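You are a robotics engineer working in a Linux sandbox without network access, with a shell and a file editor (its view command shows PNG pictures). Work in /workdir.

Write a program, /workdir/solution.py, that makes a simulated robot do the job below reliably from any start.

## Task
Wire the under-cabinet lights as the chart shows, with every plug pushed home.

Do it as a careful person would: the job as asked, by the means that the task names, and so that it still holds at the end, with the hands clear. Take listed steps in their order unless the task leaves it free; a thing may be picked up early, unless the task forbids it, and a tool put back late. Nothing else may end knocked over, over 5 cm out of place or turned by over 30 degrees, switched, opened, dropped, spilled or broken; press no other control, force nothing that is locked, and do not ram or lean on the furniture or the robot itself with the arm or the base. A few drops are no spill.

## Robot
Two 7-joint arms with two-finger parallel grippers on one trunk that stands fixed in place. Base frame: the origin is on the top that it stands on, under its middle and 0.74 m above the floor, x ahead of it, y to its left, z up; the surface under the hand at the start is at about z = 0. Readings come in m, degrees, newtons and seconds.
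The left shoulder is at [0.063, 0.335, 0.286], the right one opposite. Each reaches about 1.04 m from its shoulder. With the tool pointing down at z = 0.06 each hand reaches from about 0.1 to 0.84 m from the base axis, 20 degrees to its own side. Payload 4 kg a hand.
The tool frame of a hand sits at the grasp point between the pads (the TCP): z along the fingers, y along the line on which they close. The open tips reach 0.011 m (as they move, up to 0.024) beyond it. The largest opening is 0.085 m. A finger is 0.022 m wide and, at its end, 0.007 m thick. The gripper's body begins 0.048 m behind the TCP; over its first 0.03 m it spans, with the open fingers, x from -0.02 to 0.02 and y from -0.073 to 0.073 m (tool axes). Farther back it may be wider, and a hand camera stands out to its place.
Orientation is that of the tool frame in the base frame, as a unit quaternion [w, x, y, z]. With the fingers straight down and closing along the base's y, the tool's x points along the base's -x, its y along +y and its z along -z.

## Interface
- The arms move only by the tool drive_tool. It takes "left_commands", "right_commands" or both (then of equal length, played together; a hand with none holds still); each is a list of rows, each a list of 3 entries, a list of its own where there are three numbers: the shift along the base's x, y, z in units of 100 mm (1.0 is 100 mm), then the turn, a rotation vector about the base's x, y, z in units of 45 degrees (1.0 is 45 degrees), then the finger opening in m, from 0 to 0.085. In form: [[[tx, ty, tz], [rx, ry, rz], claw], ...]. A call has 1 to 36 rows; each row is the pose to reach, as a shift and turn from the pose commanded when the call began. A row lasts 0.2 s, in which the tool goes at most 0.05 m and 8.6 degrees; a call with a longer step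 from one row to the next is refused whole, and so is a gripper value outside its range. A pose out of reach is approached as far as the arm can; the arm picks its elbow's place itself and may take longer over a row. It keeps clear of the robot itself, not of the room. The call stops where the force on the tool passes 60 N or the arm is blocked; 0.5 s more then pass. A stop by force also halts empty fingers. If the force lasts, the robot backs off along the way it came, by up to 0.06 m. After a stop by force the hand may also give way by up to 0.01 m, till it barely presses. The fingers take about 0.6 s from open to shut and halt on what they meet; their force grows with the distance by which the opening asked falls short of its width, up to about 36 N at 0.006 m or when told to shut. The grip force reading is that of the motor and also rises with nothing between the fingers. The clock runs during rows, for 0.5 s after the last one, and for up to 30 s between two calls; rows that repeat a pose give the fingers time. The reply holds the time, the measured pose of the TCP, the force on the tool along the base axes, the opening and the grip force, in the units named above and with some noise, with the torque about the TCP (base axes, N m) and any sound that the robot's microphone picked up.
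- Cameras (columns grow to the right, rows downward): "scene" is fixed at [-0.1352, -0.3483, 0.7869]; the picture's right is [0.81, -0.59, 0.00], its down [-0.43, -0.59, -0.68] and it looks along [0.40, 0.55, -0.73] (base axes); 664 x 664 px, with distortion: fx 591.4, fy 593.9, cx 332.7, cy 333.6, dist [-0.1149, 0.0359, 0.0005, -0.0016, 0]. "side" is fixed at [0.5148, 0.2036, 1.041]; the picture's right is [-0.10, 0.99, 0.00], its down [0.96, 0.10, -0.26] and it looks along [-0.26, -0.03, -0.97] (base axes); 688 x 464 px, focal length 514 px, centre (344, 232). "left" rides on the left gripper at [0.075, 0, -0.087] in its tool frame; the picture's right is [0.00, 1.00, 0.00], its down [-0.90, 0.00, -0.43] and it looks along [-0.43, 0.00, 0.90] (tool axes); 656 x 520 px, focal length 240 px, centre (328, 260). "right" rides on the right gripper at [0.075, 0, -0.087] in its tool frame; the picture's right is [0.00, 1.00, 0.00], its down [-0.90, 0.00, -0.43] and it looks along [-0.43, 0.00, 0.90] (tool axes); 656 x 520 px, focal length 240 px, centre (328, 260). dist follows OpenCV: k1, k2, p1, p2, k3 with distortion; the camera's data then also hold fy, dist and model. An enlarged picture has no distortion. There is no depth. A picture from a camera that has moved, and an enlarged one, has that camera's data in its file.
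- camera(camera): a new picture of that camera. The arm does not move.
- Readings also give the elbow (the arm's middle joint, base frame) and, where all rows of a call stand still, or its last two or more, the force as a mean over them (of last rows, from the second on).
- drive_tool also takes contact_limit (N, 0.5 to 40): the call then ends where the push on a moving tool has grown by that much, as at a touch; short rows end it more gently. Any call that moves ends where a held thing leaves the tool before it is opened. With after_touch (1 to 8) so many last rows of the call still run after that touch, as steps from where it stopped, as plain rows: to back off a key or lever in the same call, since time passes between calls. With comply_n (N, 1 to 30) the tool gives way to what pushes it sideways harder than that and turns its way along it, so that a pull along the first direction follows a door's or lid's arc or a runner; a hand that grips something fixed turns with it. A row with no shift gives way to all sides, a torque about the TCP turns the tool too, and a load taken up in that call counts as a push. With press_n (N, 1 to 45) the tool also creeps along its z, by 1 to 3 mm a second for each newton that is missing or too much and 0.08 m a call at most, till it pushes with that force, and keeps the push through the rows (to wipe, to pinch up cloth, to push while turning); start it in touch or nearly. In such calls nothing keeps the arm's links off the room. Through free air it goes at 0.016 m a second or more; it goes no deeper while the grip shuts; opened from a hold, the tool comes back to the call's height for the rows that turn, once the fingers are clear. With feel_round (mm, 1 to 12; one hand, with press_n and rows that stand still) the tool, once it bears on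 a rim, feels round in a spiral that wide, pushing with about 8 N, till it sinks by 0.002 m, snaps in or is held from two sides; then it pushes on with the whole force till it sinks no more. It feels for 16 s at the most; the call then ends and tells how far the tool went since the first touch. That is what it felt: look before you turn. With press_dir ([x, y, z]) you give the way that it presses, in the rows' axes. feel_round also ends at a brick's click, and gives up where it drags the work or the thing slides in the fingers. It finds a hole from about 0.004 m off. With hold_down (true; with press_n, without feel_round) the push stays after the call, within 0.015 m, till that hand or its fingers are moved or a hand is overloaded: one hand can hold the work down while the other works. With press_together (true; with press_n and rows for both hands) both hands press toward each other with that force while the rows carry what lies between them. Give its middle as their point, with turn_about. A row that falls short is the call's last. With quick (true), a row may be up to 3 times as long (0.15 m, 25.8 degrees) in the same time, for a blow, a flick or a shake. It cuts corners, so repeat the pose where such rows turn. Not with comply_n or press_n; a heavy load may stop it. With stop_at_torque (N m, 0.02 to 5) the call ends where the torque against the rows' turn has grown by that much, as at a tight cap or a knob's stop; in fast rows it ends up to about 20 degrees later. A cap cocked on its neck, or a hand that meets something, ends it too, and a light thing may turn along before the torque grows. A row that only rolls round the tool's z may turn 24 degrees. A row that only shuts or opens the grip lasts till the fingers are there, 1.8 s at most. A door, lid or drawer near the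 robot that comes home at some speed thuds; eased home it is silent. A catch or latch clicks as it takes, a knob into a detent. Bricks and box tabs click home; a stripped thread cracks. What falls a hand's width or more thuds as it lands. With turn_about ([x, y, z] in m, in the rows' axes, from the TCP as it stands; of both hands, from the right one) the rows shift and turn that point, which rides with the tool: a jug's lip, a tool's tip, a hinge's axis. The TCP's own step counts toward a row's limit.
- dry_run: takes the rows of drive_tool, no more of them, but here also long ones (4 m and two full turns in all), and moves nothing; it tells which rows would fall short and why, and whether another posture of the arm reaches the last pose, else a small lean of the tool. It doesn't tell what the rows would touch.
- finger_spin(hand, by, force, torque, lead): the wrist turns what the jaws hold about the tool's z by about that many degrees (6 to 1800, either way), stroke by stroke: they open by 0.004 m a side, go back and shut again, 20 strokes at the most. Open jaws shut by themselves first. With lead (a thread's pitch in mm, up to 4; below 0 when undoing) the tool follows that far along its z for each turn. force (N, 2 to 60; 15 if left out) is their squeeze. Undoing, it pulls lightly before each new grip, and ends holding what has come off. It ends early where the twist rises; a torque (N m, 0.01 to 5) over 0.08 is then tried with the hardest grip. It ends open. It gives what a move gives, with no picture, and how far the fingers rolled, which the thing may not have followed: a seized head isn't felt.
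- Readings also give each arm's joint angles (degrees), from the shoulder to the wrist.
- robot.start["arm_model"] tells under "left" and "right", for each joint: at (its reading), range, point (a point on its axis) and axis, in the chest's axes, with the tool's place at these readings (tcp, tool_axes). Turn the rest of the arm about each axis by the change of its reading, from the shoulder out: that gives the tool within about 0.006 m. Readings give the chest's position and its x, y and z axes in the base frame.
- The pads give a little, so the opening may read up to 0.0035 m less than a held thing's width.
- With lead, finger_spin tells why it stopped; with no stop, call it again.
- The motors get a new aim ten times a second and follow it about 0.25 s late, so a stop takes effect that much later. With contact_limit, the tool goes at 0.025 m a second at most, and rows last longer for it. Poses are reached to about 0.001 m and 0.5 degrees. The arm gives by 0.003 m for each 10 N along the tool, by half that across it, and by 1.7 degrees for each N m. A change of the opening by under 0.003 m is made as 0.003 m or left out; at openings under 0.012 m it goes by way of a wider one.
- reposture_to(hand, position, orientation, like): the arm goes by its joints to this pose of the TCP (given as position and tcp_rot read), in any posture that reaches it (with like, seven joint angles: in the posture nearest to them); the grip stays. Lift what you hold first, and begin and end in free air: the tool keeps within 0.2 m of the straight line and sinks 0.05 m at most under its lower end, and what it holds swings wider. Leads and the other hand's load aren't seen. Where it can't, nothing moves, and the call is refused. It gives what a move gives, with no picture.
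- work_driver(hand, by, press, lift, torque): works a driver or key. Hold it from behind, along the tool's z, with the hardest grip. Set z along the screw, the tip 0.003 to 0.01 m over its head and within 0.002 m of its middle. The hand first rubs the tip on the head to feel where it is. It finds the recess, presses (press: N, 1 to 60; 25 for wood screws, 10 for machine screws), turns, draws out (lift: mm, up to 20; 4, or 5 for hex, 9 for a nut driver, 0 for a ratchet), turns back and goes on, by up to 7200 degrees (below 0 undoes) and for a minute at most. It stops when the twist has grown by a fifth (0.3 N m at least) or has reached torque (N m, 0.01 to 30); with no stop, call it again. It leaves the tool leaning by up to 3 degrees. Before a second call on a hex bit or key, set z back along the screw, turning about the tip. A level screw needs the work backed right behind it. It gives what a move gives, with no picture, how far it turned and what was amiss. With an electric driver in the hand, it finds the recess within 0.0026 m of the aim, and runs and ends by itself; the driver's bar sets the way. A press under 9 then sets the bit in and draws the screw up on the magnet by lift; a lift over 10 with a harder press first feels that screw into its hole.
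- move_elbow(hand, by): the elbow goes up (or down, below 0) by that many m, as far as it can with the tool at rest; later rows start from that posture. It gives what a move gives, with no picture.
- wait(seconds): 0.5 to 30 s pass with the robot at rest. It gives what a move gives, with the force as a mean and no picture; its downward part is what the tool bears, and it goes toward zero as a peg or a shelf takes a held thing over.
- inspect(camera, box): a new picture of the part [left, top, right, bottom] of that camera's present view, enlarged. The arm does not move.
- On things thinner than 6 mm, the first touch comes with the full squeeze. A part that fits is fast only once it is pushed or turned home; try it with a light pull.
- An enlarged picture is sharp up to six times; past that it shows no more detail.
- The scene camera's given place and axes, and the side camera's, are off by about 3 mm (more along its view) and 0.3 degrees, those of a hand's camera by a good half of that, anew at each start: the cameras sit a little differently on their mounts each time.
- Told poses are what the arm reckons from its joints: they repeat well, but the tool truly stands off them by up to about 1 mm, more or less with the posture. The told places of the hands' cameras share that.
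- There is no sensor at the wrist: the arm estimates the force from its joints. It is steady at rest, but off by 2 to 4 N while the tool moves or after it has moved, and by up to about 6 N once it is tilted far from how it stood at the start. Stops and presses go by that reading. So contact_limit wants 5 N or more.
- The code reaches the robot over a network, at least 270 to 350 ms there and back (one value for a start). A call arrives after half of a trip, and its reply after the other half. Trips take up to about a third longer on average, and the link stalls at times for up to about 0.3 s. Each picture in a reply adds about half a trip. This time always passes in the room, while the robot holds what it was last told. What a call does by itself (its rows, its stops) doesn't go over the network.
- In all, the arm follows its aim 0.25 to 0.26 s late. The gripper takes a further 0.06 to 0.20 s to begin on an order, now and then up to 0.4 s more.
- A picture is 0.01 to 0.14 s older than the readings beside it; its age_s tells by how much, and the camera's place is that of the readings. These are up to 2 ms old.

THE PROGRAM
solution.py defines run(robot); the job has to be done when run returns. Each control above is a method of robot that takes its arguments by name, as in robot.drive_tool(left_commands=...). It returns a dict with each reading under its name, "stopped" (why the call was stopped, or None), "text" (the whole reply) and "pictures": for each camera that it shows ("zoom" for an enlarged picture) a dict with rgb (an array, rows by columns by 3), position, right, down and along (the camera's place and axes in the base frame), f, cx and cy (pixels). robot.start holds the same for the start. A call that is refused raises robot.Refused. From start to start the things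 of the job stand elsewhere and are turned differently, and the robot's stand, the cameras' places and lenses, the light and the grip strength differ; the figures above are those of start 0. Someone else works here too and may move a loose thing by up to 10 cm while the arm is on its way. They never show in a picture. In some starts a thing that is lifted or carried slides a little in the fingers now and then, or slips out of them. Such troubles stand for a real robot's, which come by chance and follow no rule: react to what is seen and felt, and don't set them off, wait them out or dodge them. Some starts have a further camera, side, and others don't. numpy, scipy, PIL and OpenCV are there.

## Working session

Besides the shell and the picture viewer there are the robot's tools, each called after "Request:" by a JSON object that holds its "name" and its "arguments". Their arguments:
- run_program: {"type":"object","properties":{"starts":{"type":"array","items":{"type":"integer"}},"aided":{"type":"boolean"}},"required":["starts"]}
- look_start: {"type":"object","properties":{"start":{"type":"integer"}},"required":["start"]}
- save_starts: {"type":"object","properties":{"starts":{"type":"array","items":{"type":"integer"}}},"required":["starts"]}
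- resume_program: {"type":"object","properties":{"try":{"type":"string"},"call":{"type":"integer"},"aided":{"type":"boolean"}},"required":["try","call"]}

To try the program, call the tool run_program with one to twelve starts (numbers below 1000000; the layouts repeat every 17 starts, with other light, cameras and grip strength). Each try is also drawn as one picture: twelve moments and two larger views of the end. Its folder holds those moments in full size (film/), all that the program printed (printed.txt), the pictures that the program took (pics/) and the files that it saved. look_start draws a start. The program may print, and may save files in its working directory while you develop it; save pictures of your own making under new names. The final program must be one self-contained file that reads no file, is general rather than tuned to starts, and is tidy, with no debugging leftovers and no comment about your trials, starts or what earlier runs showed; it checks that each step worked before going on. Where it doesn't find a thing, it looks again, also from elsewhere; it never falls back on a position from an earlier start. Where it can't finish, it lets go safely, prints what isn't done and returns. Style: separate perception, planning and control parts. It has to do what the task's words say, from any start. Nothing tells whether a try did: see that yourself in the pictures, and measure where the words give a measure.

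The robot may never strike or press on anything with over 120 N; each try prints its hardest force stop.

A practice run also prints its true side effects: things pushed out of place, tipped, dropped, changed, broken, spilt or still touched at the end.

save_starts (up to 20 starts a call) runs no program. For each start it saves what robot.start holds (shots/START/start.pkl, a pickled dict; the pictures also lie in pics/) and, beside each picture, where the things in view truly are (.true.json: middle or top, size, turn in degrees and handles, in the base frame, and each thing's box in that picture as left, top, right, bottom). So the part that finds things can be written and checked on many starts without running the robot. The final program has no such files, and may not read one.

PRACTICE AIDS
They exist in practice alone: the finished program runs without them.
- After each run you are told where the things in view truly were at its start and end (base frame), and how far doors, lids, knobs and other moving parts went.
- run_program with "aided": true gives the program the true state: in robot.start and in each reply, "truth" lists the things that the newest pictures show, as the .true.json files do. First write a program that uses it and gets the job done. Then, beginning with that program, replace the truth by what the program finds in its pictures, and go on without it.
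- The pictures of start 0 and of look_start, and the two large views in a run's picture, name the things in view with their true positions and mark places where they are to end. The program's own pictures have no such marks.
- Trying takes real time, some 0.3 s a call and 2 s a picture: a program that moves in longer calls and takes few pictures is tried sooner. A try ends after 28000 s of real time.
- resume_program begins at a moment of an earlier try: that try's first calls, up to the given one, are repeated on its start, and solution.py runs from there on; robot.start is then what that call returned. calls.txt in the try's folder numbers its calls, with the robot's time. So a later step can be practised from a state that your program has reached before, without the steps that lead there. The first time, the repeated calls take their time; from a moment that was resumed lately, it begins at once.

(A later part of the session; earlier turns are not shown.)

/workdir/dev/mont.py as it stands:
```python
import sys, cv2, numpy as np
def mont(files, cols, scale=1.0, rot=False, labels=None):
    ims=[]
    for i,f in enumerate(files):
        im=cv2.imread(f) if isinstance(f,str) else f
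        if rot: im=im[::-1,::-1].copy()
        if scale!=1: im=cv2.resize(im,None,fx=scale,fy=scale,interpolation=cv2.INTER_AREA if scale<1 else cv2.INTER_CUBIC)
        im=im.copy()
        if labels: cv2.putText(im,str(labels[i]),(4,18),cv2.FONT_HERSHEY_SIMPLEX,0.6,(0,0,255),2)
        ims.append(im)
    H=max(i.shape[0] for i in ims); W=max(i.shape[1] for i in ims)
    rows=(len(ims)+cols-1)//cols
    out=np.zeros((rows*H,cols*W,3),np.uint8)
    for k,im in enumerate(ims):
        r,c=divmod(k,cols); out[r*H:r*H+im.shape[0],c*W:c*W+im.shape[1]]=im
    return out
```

View /workdir/dev/m0.png

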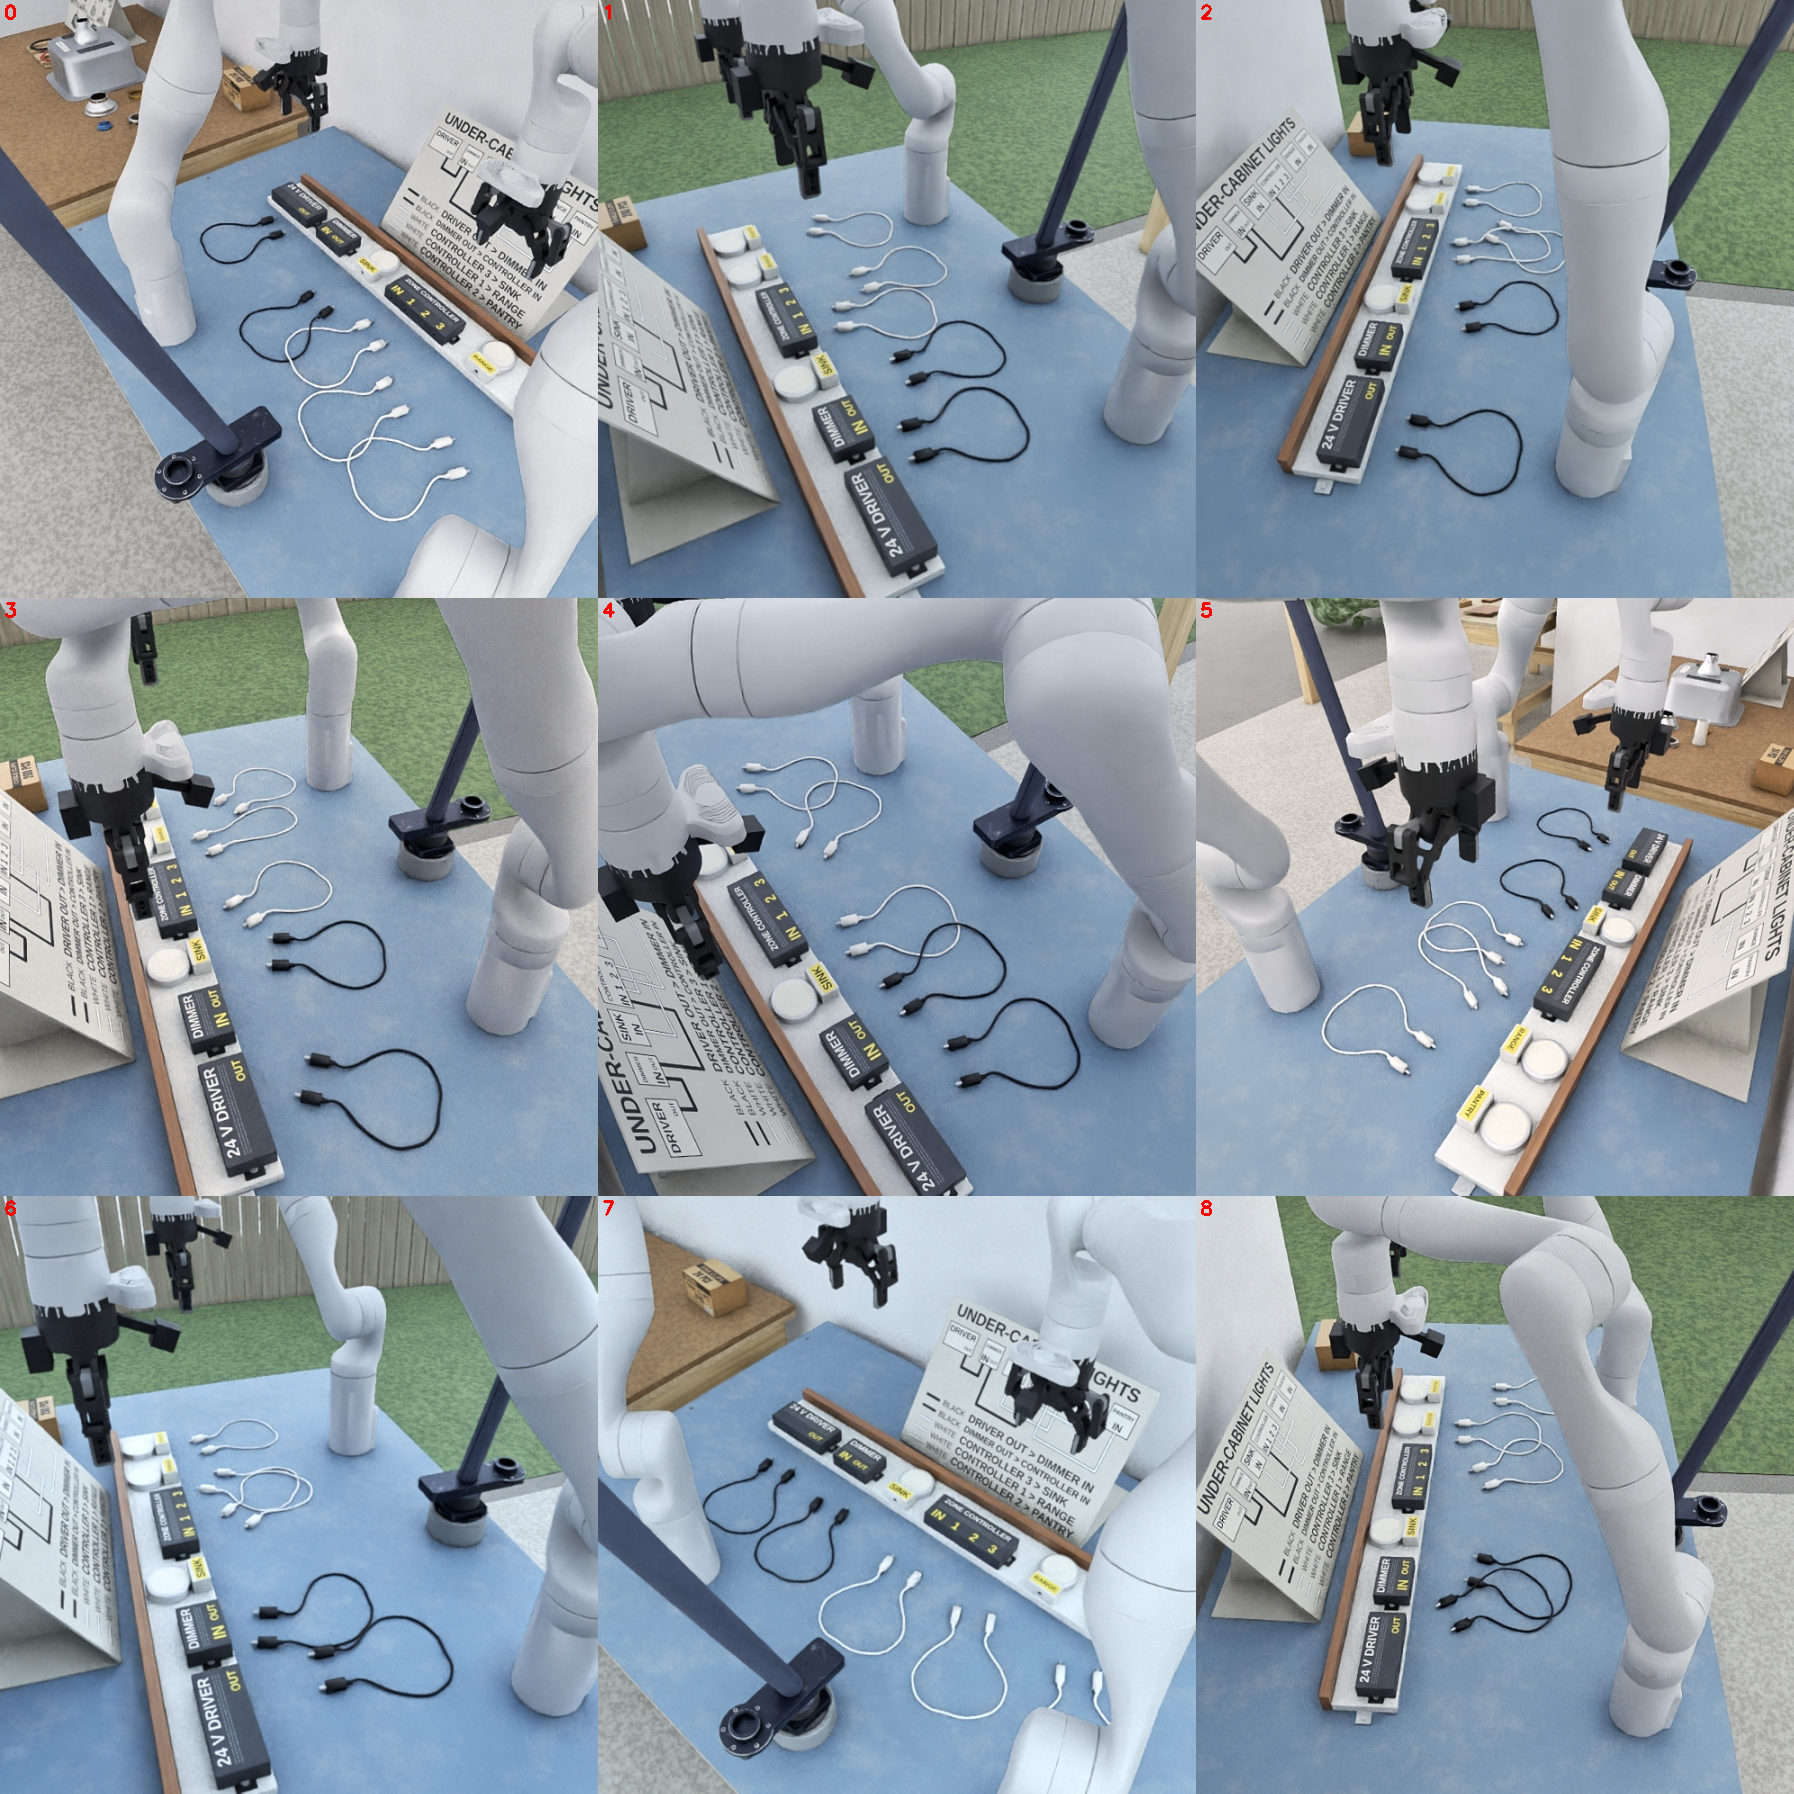

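View /workdir/dev/m1.png

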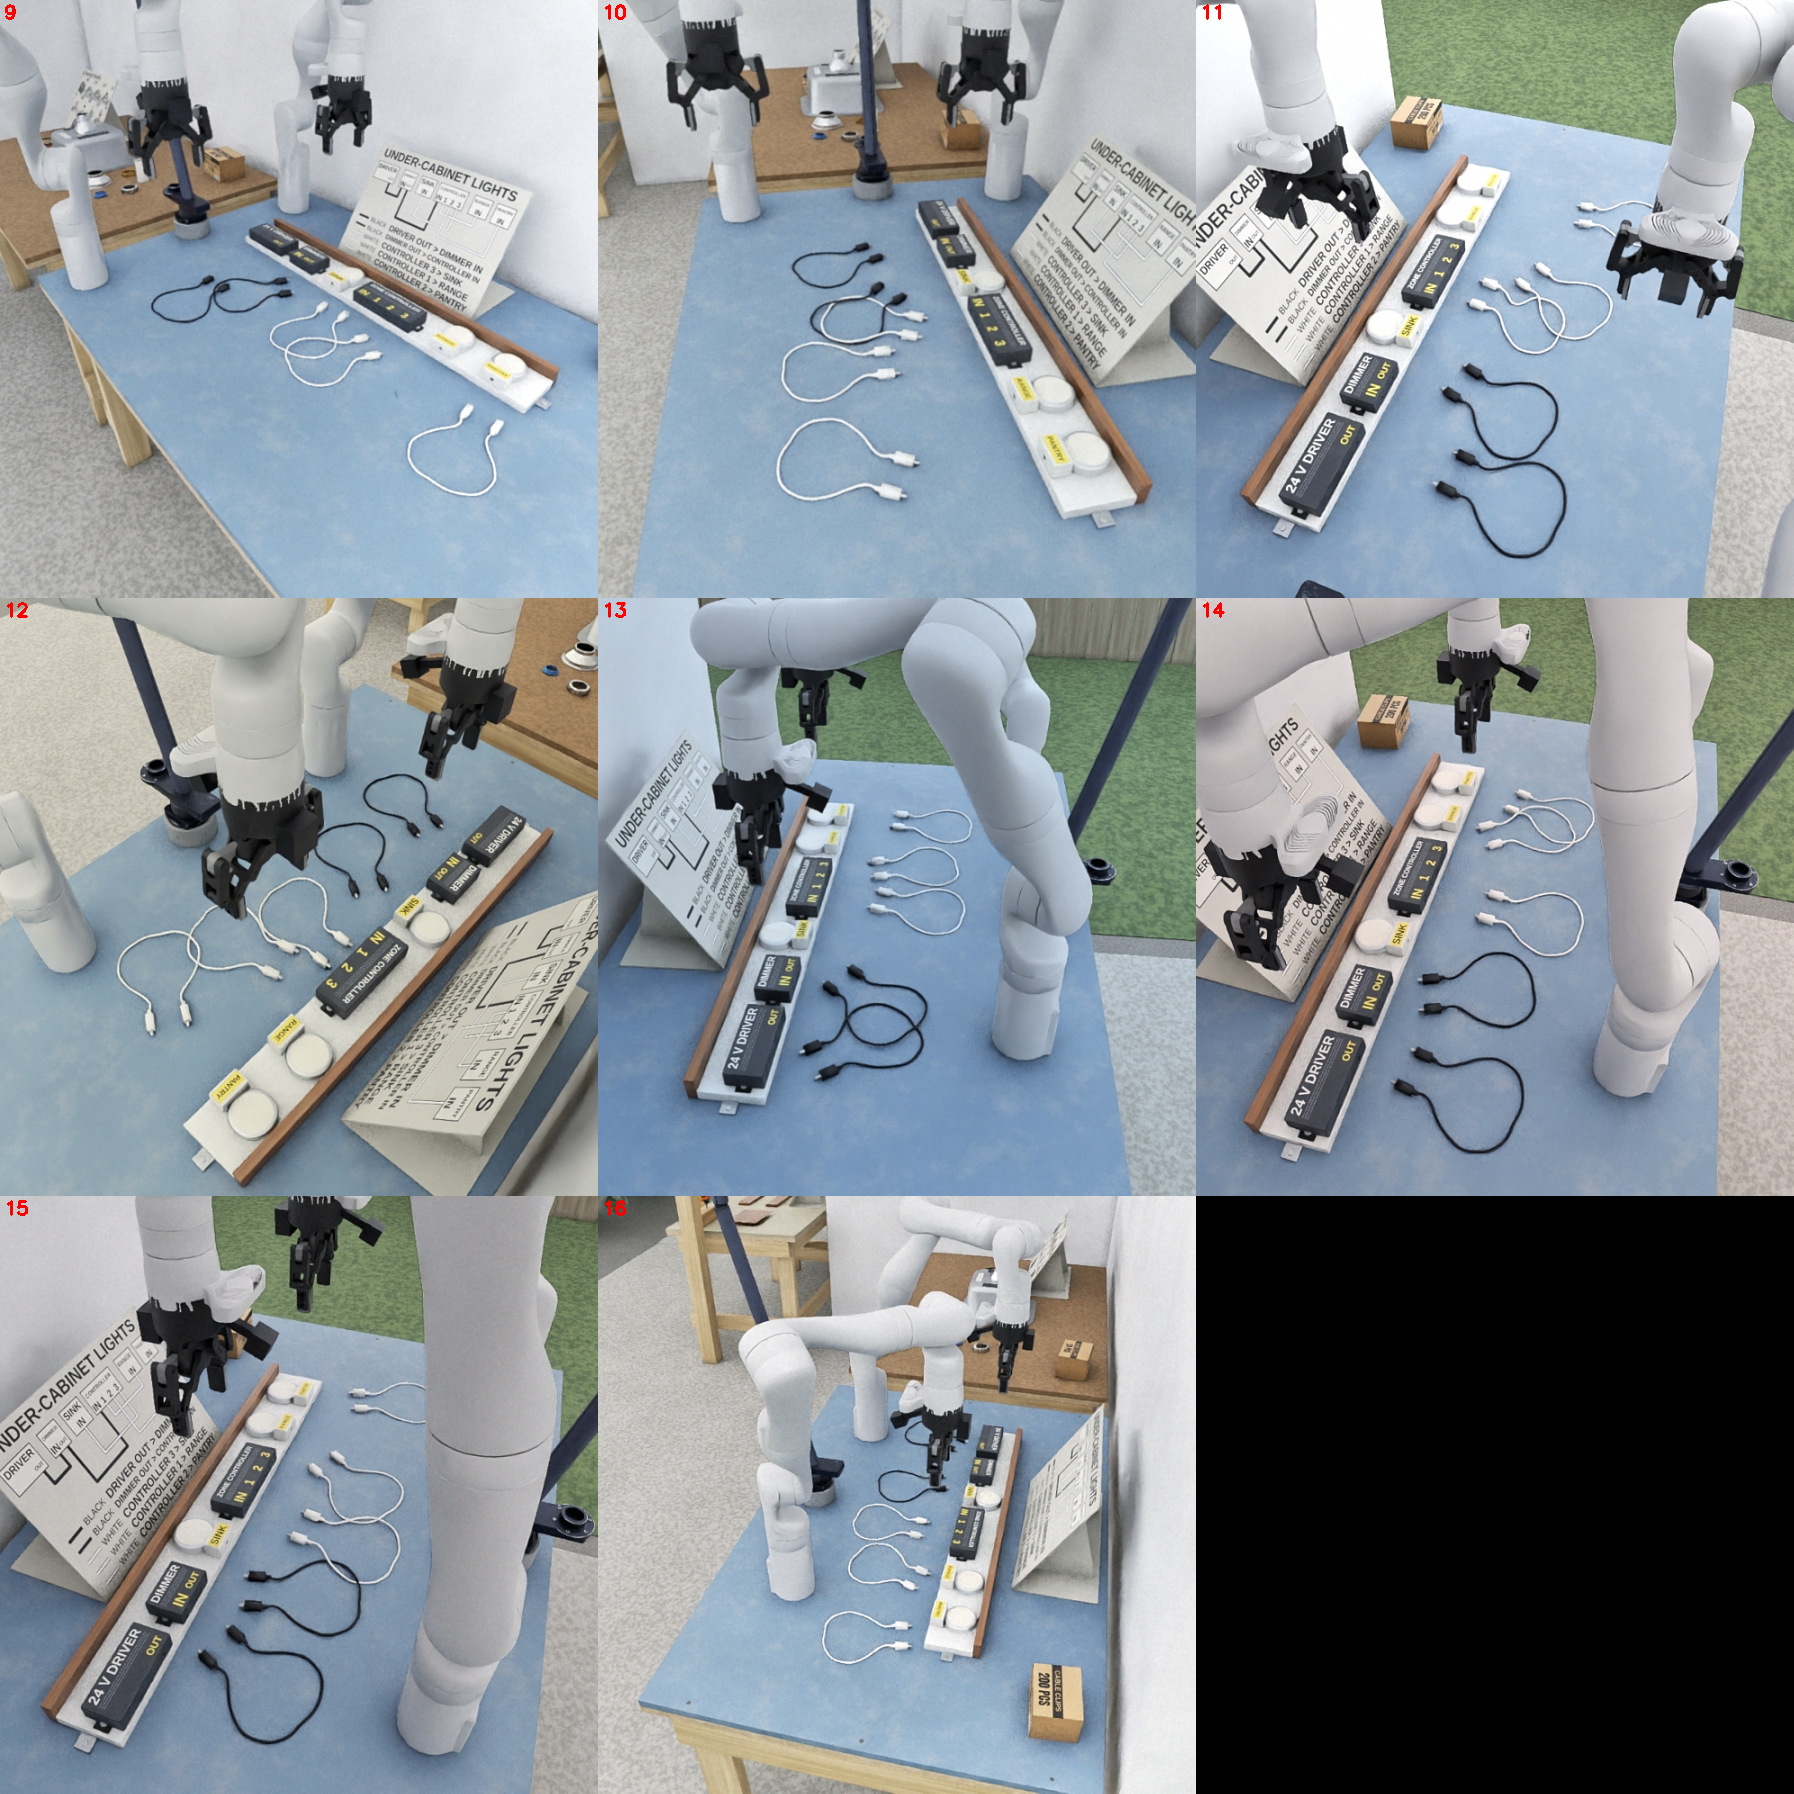

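```bash
cd /workdir/dev; cat > util.py <<'E'
import pickle, json, numpy as np, cv2
from mont import mont
def load(i):
    d=pickle.load(open(f'/workdir/shots/{i}/start.pkl','rb'))
    th={}
    for c in d['pictures']:
        for t in json.load(open(f'/workdir/shots/{i}/pics/000_{c}.true.json'))['things']:
            th[(t['name'],tuple(t['centre']))]=t
    return d,list(th.values())
def project(p,P):
    P=np.asarray(P,float); d=P-np.asarray(p['position'])
    z=d@np.asarray(p['along']); z=np.where(z>1e-3,z,np.nan)
    x=d@np.asarray(p['right'])/z; y=d@np.asarray(p['down'])/z
    if 'dist' in p:
        k1,k2,p1,p2,k3=p['dist'][:5]; r2=x*x+y*y; s=1+k1*r2+k2*r2*r2+k3*r2**3
        x,y=x*s+2*p1*x*y+p2*(r2+2*x*x), y*s+p1*(r2+2*y*y)+2*p2*x*y
    return np.stack([p['f']*x+p['cx'],p.get('fy',p['f'])*y+p['cy']],-1)
def rect(p,o,u,v,w,h,res):
    a,b=np.meshgrid(np.arange(w)*res,np.arange(h)*res)
    P=np.asarray(o)+a[...,None]*np.asarray(u)+b[...,None]*np.asarray(v)
    uv=np.nan_to_num(project(p,P),nan=-10).astype(np.float32)
    return cv2.remap(p['rgb'],uv[...,0]-0.5,uv[...,1]-0.5,cv2.INTER_CUBIC)
E
python3 -c "
from util import *
ims=[];lab=[]
for i in range(17):
    d,th=load(i)
    ch=[t for t in th if t['name']=='wiring chart']
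    if not ch: ch=[dict(centre=[0.68,-0.05,0.133],yaw=-90)]
    c=np.array(ch[0]['centre']); y=np.radians(ch[0]['yaw'])
    u=np.array([np.cos(y),np.sin(y),0]); back=np.array([-u[1],u[0],0])
    up=back*0.175+np.array([0,0,0.265]); up/=np.linalg.norm(up)
    o=c-back*0.0965; o[2]=0
    for cam in ['scene','left','right']:
        im=rect(d['pictures'][cam],o-u*0.23+up*0.16,u,-up,306,120,0.0015)
        ims.append(im[...,::-1]); lab.append(i)
cv2.imwrite('m0.png',mont(ims,6,1,labels=lab))
"
```

```text
(no output)
```

View /workdir/dev/m0.png

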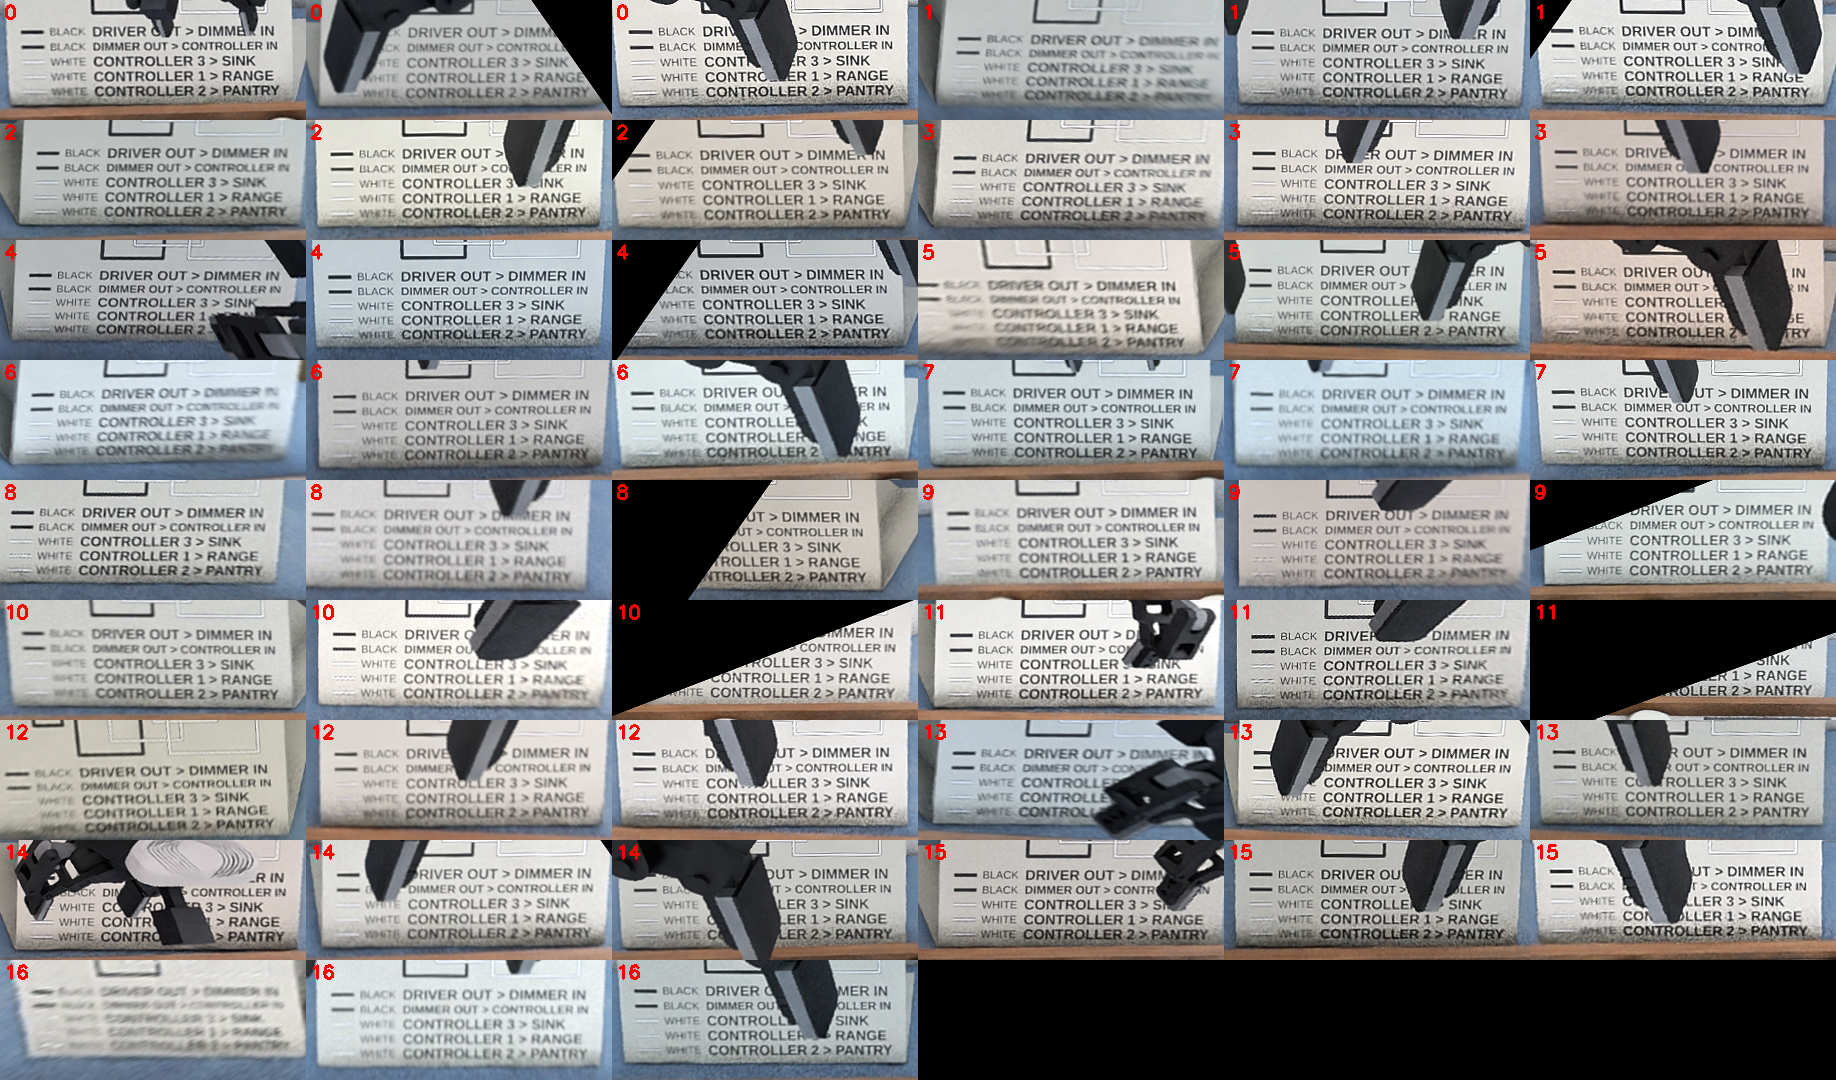

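```bash
cd /workdir; cat > solution.py <<'E'
import numpy as np, pickle, time
from scipy.spatial.transform import Rotation as R
def rot(q): return R.from_quat([q[1],q[2],q[3],q[0]])
def tool(yaw,tilt):
    # yaw: heading of the "forward" direction; tilt>0: fingers point forward
    return R.from_euler('z',yaw,degrees=True)*R.from_euler('y',180-tilt,degrees=True)
def run(robot):
    st={'r':robot.start}
    def move(h,p,r,g,**kw):
        while True:
            s=st['r']; p0=np.array(s[h+'_position']); r0=rot(s[h+'_tcp_rot'])
            d=np.array(p)-p0; w=(r*r0.inv()).as_rotvec(degrees=True)
            n=int(max(1,np.ceil(np.linalg.norm(d)/0.04),np.ceil(np.linalg.norm(w)/8)))
            rows=[[list(d*10*k/n),list(w/45*k/n),g] for k in range(1,n+1)]
            t=time.time()
            st['r']=robot.drive_tool(**{h+'_commands':rows},**kw)
            print(time.time()-t, list(st['r'].keys()), list(st['r']['pictures'].keys()))
            print(st['r']['text'])
            return st['r']
    pics=[]
    def cam(h):
        r=robot.camera(camera=h); pics.append(r['pictures'][h]); print(r['text']); print(r.keys())
    def zoom(h,box):
        r=robot.inspect(camera=h,box=box); pics.append(r['pictures']['zoom']); print(r['text']); print({k:(v if k!='rgb' else v.shape) for k,v in pics[-1].items()})
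    move('right',[0.38,-0.05,0.08],tool(0,0),0.085); cam('right')
    zoom('right',[228,160,428,320])
    move('right',[0.40,0.0,0.03],tool(0,30),0.085); cam('right')
    zoom('right',[228,160,428,320])
    move('right',[0.40,-0.15,0.03],tool(0,30),0.03); cam('right')
    zoom('right',[228,160,428,320])
    move('right',[0.33,-0.15,0.05],tool(0,0),0.03); cam('right')
    zoom('right',[228,160,428,320])
    move('right',[0.33,-0.15,0.05],tool(0,0),0.012); cam('right')
    print(robot.dry_run(right_commands=[[[1,0,0],[0,0,0],0.02]]))
    pickle.dump(pics,open('p.pkl','wb'))
E
```

```text
(no output)
```

Request:
{"name": "run_program", "arguments": {"starts": [0], "aided": true}}

```text
start 0: the program ran to its end; ended at 16 s after 15 calls; force stops 0; side effects: none; picture: runs/002_start0/film.png
truly, at the start (base frame, m): black link lead middle [0.279, 0.479, 0.002]; black plug middle [0.391, 0.485, 0.006], turned -101.0 degrees; black plug middle [0.38, 0.43, 0.006], turned -101.0 degrees; black link lead middle [0.215, 0.2, 0.003]; black plug middle [0.32, 0.237, 0.006], turned -85.0 degrees; black plug middle [0.325, 0.182, 0.006], turned -84.0 degrees; white link lead middle [0.251, 0.107, 0.003]; white plug middle [0.362, 0.113, 0.006], turned -102.0 degrees; white plug middle [0.351, 0.059, 0.006], turned -102.0 degrees; white link lead middle [0.187, -0.021, 0.003]; white plug middle [0.303, -0.011, 0.006], turned -95.0 degrees; white plug middle [0.286, -0.07, 0.006], turned -104.0 degrees; white link lead middle [0.191, -0.141, 0.002]; white plug middle [0.303, -0.155, 0.006], turned -110.0 degrees; white plug middle [0.281, -0.207, 0.006], turned -113.0 degrees; wiring chart middle [0.676, 0.106, 0.133], turned -92.0 degrees
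truly, at the end (base frame, m): black link lead middle [0.279, 0.479, 0.002]; black plug middle [0.391, 0.485, 0.006], turned -101.0 degrees; black plug middle [0.38, 0.43, 0.006], turned -101.0 degrees; black link lead middle [0.215, 0.2, 0.003]; black plug middle [0.32, 0.237, 0.006], turned -85.0 degrees; black plug middle [0.325, 0.182, 0.006], turned -84.0 degrees; white link lead middle [0.251, 0.107, 0.003]; white plug middle [0.362, 0.113, 0.006], turned -102.0 degrees; white plug middle [0.351, 0.059, 0.006], turned -102.0 degrees; white link lead middle [0.187, -0.021, 0.003]; white plug middle [0.303, -0.011, 0.006], turned -95.0 degrees; white plug middle [0.286, -0.07, 0.006], turned -104.0 degrees; white link lead middle [0.191, -0.141, 0.002]; white plug middle [0.303, -0.155, 0.006], turned -110.0 degrees; white plug middle [0.281, -0.207, 0.006], turned -113.0 degrees; wiring chart middle [0.676, 0.106, 0.133], turned -92.0 degrees
ame': 'black link lead', 'centre': [0.279, 0.479, 0.002], 'corners': [[0.366, 0.49, 0.006], [0.247, 0.542, 0.002], [0.23, 0.431, 0.002], [0.355, 0.435, 0.006]], 'top_z': 0.006}, {'name': 'black plug', 'centre': [0.391, 0.485, 0.006], 'size': [0.012, 0.012, 0.036], 'yaw': -101.0, 'tilt': 90, 'foot_top_z': [0.0, 0.012]}, {'name': 'black plug', 'centre': [0.38, 0.43, 0.006], 'size': [0.012, 0.012, 0.036], 'yaw': -101.0, 'tilt': 90, 'foot_top_z': [0.0, 0.012]}, {'name': 'black link lead', 'centre': [0.215, 0.2, 0.003], 'corners': [[0.3, 0.179, 0.007], [0.295, 0.235, 0.006], [0.166, 0.251, 0.002], [0.181, 0.14, 0.002]], 'top_z': 0.007}, {'name': 'black plug', 'centre': [0.32, 0.237, 0.006], 'size': [0.012, 0.012, 0.036], 'yaw': -85.0, 'tilt': 90, 'foot_top_z': [0.0, 0.012]}, {'name': 'black plug', 'centre': [0.325, 0.182, 0.006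], 'size': [0.012, 0.012, 0.036], 'yaw': -84.0, 'tilt': 88, 'foot_top_z': [0.0, 0.013]}, {'name': 'white link lead', 'centre': [0.251, 0.107, 0.003], 'corners': [[0.338, 0.119, 0.006], [0.219, 0.169, 0.004], [0.201, 0.059, 0.002], [0.326, 0.064, 0.006]], 'top_z': 0.006}, {'name': 'white plug', 'centre': [0.362, 0.113, 0.006], 'size': [0.012, 0.012, 0.036], 'yaw': -102.0, 'tilt': 90, 'foot_top_z': [0.0, 0.012]}, {'name': 'white plug', 'centre': [0.351, 0.059, 0.006], 'size': [0.012, 0.012, 0.036], 'yaw': -102.0, 'tilt': 90, 'foot_top_z': [0.0, 0.012]}, {'name': 'white link lead', 'centre': [0.187, -0.021, 0.003], 'corners': [[0.279, -0.008, 0.006], [0.157, 0.041, 0.002], [0.133, -0.063, 0.004], [0.262, -0.064, 0.006]], 'top_z': 0.006}, {'name': 'white plug', 'centre': [0.303, -0.011, 0.006], 'size': [0.012, 0.012, 0.036], 'yaw': -95.0, 'tilt': 90, 'foot_top_z': [0.0, 0.012]}, {'name': 'white plug', 'centre': [0.286, -0.07, 0.006], 'size': [0.012, 0.012, 0.036], 'yaw': -104.0, 'tilt': 89, 'foot_top_z': [0.0, 0.012]}, {'name': 'white link lead', 'centre': [0.191, -0.141, 0.002], 'corners': [[0.279, -0.147, 0.006], [0.172, -0.074, 0.002], [0.132, -0.175, 0.002], [0.258, -0.197, 0.006]], 'top_z': 0.006}, {'name': 'white plug', 'centre': [0.303, -0.155, 0.006], 'size': [0.012, 0.012, 0.036], 'yaw': -110.0, 'tilt': 90, 'foot_top_z': [0.0, 0.012]}, {'name': 'white plug', 'centre': [0.281, -0.207, 0.006], 'size': [0.012, 0.012, 0.036], 'yaw': -113.0, 'tilt': 90, 'foot_top_z': [0.0, 0.012]}, {'name': 'wiring chart', 'centre': [0.676, 0.106, 0.133], 'size': [0.42, 0.193, 0.265], 'yaw': -92.0, 'tilt': 0, 'foot_top_z': [0.0, 0.265]}], 'pictures': {}}
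```

```bash
cd /workdir/runs/002_start0; ls . pics film; cat calls.txt; cut -c1-400 printed.txt | head -120
```

```text
.:
calls.txt
film
film.png
p.pkl
pics
printed.txt
solution.py

film:
00_0s.png
01_0s.png
02_5s.png
03_5s.png
04_5s.png
05_5s.png
06_12s.png
07_12s.png
08_12s.png
09_12s.png
10_16s.png
11_16s.png

pics:
000_left.json
000_left.png
000_right.json
000_right.png
000_scene.json
000_scene.png
000_side.json
000_side.png
002_right.json
002_right.png
003_zoom.json
003_zoom.png
005_right.json
005_right.png
007_zoom.json
007_zoom.png
009_right.json
009_right.png
010_zoom.json
010_zoom.png
013_right.json
013_right.png
014_zoom.json
014_zoom.png
016_right.json
016_right.png
1 2.0 s drive_tool
2 2.3 s camera
3 2.9 s inspect
4 5.0 s drive_tool
5 5.3 s camera
6 5.9 s inspect
7 7.8 s drive_tool
8 8.1 s camera
9 8.7 s inspect
10 12.1 s drive_tool
11 12.5 s camera
12 13.0 s inspect
13 14.8 s drive_tool
14 15.2 s camera
15 15.7 s dry_run
1.42771577835083 ['stopped', 'text', 'time', 'left_position', 'left_tcp_rot', 'left_force', 'left_ft_torque', 'left_gripper_width', 'left_finger_force', 'left_joint angles', 'left_elbow', 'right_position', 'right_tcp_rot', 'right_force', 'right_ft_torque', 'right_gripper_width', 'right_finger_force', 'right_joint angles', 'right_elbow', "right joints allow a turn about the tool's z of", 'chest pos
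time: 2.0
left_position: [0.4467, 0.4414, 0.2664]
left_tcp_rot: [0.001, 0.001, 1.0, 0.002]
left_force: [0.0, 0.0, 0.0]
left_ft_torque: [-0.01, 0.0, 0.01]
left_gripper_width: 0.0853
left_finger_force: 0.0
left_joint angles: [32.6, 25.5, 70.8, 98.2, -24.9, 74.2, -136.5]
left_elbow: [0.222, 0.2379, 0.6632]
right_position: [0.3796, -0.05, 0.0799]
right_tcp_rot: [0.0, 0.0, 1.0, 0.0]
right_force: [0.6, 1.7, -1.2]
right_ft_torque: [-0.1, 0.07, 0.11]
right_gripper_width: 0.0853
right_finger_force: 0.1
right_joint angles: [27.9, 35.2, -19.0, 108.1, 17.3, 39.5, 122.9]
right_elbow: [0.2761, -0.2218, 0.631]
right joints allow a turn about the tool's z of: [360.0, -100.0]
chest position: [-0.0002, 0.0001, 0.2859]
chest axes: [[1.0, 0.0, 0.0], [0.0, 1.0, 0.0], [0.0, 0.0, 1.0]]
taken
dict_keys(['stopped', 'text', 'taken', 'truth', 'pictures'])
3.25 times; it has an f, cx and cy of its own
{'position': array([ 0.3049, -0.0496,  0.1669]), 'right': array([-1.7e-03,  1.0e+00,  4.0e-04]), 'down': array([0.9024, 0.0013, 0.431 ]), 'along': array([ 0.431 ,  0.0011, -0.9024]), 'f': 779.2, 'cx': 328.0, 'cy': 325.0, 'age_s': 0.044, 'rgb': (520, 656, 3)}
1.6340069770812988 ['stopped', 'text', 'time', 'left_position', 'left_tcp_rot', 'left_force', 'left_ft_torque', 'left_gripper_width', 'left_finger_force', 'left_joint angles', 'left_elbow', 'right_position', 'right_tcp_rot', 'right_force', 'right_ft_torque', 'right_gripper_width', 'right_finger_force', 'right_joint angles', 'right_elbow', "right joints allow a turn about the tool's z of", 'chest p
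time: 5.0
left_position: [0.4468, 0.4415, 0.2663]
left_tcp_rot: [0.0, 0.001, 1.0, 0.002]
left_force: [0.0, -0.1, -0.1]
left_ft_torque: [0.01, -0.01, 0.01]
left_gripper_width: 0.0853
left_finger_force: 0.0
left_joint angles: [32.6, 25.5, 70.7, 98.1, -24.9, 74.3, -136.5]
left_elbow: [0.2229, 0.237, 0.663]
right_position: [0.4004, -0.0004, 0.0304]
right_tcp_rot: [0.259, 0.003, 0.966, -0.001]
right_force: [2.5, 0.6, 2.7]
right_ft_torque: [0.19, 0.47, 0.07]
right_gripper_width: 0.0853
right_finger_force: 0.1
right_joint angles: [83.9, 46.1, 33.3, 120.8, 40.5, 4.8, 77.3]
right_elbow: [0.0989, -0.027, 0.575]
right joints allow a turn about the tool's z of: [360.0, -130.0]
chest position: [-0.0002, 0.0001, 0.2859]
chest axes: [[1.0, 0.0, 0.0], [0.0, 1.0, 0.0], [0.0, 0.0, 1.0]]
taken
dict_keys(['stopped', 'text', 'taken', 'truth', 'pictures'])
3.25 times; it has an f, cx and cy of its own
{'position': array([0.2917, 0.0007, 0.0675]), 'right': array([ 0.0021,  1.    , -0.0012]), 'down': array([ 5.634e-01, -2.000e-04,  8.262e-01]), 'along': array([ 0.8262, -0.0024, -0.5634]), 'f': 779.2, 'cx': 328.0, 'cy': 325.0, 'age_s': 0.045, 'rgb': (520, 656, 3)}
1.463028907775879 ['stopped', 'text', 'time', 'left_position', 'left_tcp_rot', 'left_force', 'left_ft_torque', 'left_gripper_width', 'left_finger_force', 'left_joint angles', 'left_elbow', 'right_position', 'right_tcp_rot', 'right_force', 'right_ft_torque', 'right_gripper_width', 'right_finger_force', 'right_joint angles', 'right_elbow', "right joints allow a turn about the tool's z of", 'chest po
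time: 7.8
left_position: [0.4467, 0.4414, 0.2664]
left_tcp_rot: [0.001, 0.001, 1.0, 0.002]
left_force: [0.0, -0.1, 0.0]
left_ft_torque: [0.0, 0.02, 0.01]
left_gripper_width: 0.0853
left_finger_force: 0.1
left_joint angles: [32.6, 25.5, 70.8, 98.2, -24.9, 74.2, -136.5]
left_elbow: [0.2221, 0.2381, 0.6628]
right_position: [0.3999, -0.1495, 0.0305]
right_tcp_rot: [0.258, -0.003, 0.966, 0.001]
right_force: [1.8, 1.4, 0.5]
right_ft_torque: [0.02, 0.3, -0.05]
right_gripper_width: 0.0304
right_finger_force: 0.0
right_joint angles: [83.2, 53.1, 58.1, 143.6, 44.1, -31.0, 88.0]
right_elbow: [0.1081, 0.007, 0.534]
right joints allow a turn about the tool's z of: [360.0, -120.0]
chest position: [-0.0002, 0.0001, 0.2859]
chest axes: [[1.0, 0.0, 0.0], [0.0, 1.0, 0.0], [0.0, 0.0, 1.0]]
taken
dict_keys(['stopped', 'text', 'taken', 'truth', 'pictures'])
3.25 times; it has an f, cx and cy of its own
{'position': array([ 0.2917, -0.1496,  0.0677]), 'right': array([-0.0065,  1.    , -0.0026]), 'down': array([0.5668, 0.0058, 0.8239]), 'along': array([ 0.8239,  0.004 , -0.5668]), 'f': 779.2, 'cx': 328.0, 'cy': 325.0, 'age_s': 0.056, 'rgb': (520, 656, 3)}
2.8685302734375 ['stopped', 'text', 'time', 'left_position', 'left_tcp_rot', 'left_force', 'left_ft_torque', 'left_gripper_width', 'left_finger_force', 'left_joint angles', 'left_elbow', 'right_position', 'right_tcp_rot', 'right_force', 'right_ft_torque', 'right_gripper_width', 'right_finger_force', 'right_joint angles', 'right_elbow', "right joints allow a turn about the tool's z of", 'chest posi
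time: 12.1
left_position: [0.4468, 0.4414, 0.2664]
left_tcp_rot: [0.001, 0.001, 1.0, 0.001]
left_force: [-0.1, 0.1, -0.1]
left_ft_torque: [-0.02, -0.02, -0.03]
left_gripper_width: 0.0853
left_finger_force: 0.1
left_joint angles: [32.6, 25.5, 70.8, 98.2, -24.9, 74.2, -136.5]
left_elbow: [0.2221, 0.2381, 0.6628]
right_position: [0.3301, -0.1502, 0.0489]
right_tcp_rot: [0.001, -0.001, 1.0, 0.0]
right_force: [0.6, 1.7, 0.0]
right_ft_torque: [-0.12, 0.05, 0.04]
right_gripper_width: 0.0304
right_finger_force: 0.0
right_joint angles: [7.0, 35.7, -36.3, 127.8, 44.5, 29.6, 101.8]
right_elbow: [0.3021, -0.3071, 0.6299]
right joints allow a turn about the tool's z of: [360.0, -100.0]
chest position: [-0.0002, 0.0001, 0.2859]
chest axes: [[1.0, 0.0, 0.0], [0.0, 1.0, 0.0], [0.0, 0.0, 1.0]]
taken
dict_keys(['stopped', 'text', 'taken', 'truth', 'pictures'])
3.25 times; it has an f, cx and cy of its own
{'position': array([ 0.255 , -0.1501,  0.1357]), 'right': array([-3.8e-03,  1.0e+00, -1.0e-04]), 'down': array([0.9017, 0.0035, 0.4323]), 'along': array([ 0.4323,  0.0016, -0.9017]), 'f': 779.2, 'cx': 328.0, 'cy': 325.0, 'age_s': 0.03, 'rgb': (520, 656, 3)}
1.5923609733581543 ['stopped', 'text', 'time', 'left_position', 'left_tcp_rot', 'left_force', 'left_ft_torque', 'left_gripper_width', 'left_finger_force', 'left_joint angles', 'left_elbow', 'right_position', 'right_tcp_rot', 'right_force', 'right_ft_torque', 'right_gripper_width', 'right_finger_force', 'right_joint angles', 'right_elbow', "right joints allow a turn about the tool's z of", 'chest p
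time: 14.8
left_position: [0.4467, 0.4414, 0.2664]
left_tcp_rot: [0.001, 0.001, 1.0, 0.002]
left_force: [0.0, 0.0, 0.1]
left_ft_torque: [0.0, 0.0, -0.01]
left_gripper_width: 0.0853
left_finger_force: 0.1
left_joint angles: [32.6, 25.5, 70.8, 98.2, -24.9, 74.2, -136.5]
left_elbow: [0.2221, 0.2381, 0.6628]
right_position: [0.3297, -0.1503, 0.0503]
right_tcp_rot: [0.001, -0.001, 1.0, 0.0]
right_force: [0.4, 1.8, 0.4]
right_ft_torque: [-0.14, -0.01, 0.05]
right_gripper_width: 0.0125
right_finger_force: 0.0
right_joint angles: [6.9, 35.5, -36.5, 127.7, 44.3, 29.8, 102.0]
right_elbow: [0.3, -0.3082, 0.631]
right joints allow a turn about the tool's z of: [360.0, -100.0]
chest position: [-0.0002, 0.0001, 0.2859]
```

```bash
cd /workdir/dev; python3 -c "
from util import *
import glob
fs=sorted(f for f in glob.glob('../runs/002_start0/pics/*.png') if '000_' not in f)
cv2.imwrite('m0.png',mont(fs,3,1,rot=True,labels=[f[-13:] for f in fs]))
"; tail -n 1 ../runs/002_start0/printed.txt | cut -c1-600
```

```text
{'stopped': None, 'text': 'every row is in reach', 'every row is in reach': '', 'truth': [{'name': 'black link lead', 'centre': [0.279, 0.479, 0.002], 'corners': [[0.366, 0.49, 0.006], [0.247, 0.542, 0.002], [0.23, 0.431, 0.002], [0.355, 0.435, 0.006]], 'top_z': 0.006}, {'name': 'black plug', 'centre': [0.391, 0.485, 0.006], 'size': [0.012, 0.012, 0.036], 'yaw': -101.0, 'tilt': 90, 'foot_top_z': [0.0, 0.012]}, {'name': 'black plug', 'centre': [0.38, 0.43, 0.006], 'size': [0.012, 0.012, 0.036], 'yaw': -101.0, 'tilt': 90, 'foot_top_z': [0.0, 0.012]}, {'name': 'black link lead', 'centre': [0.215,
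```

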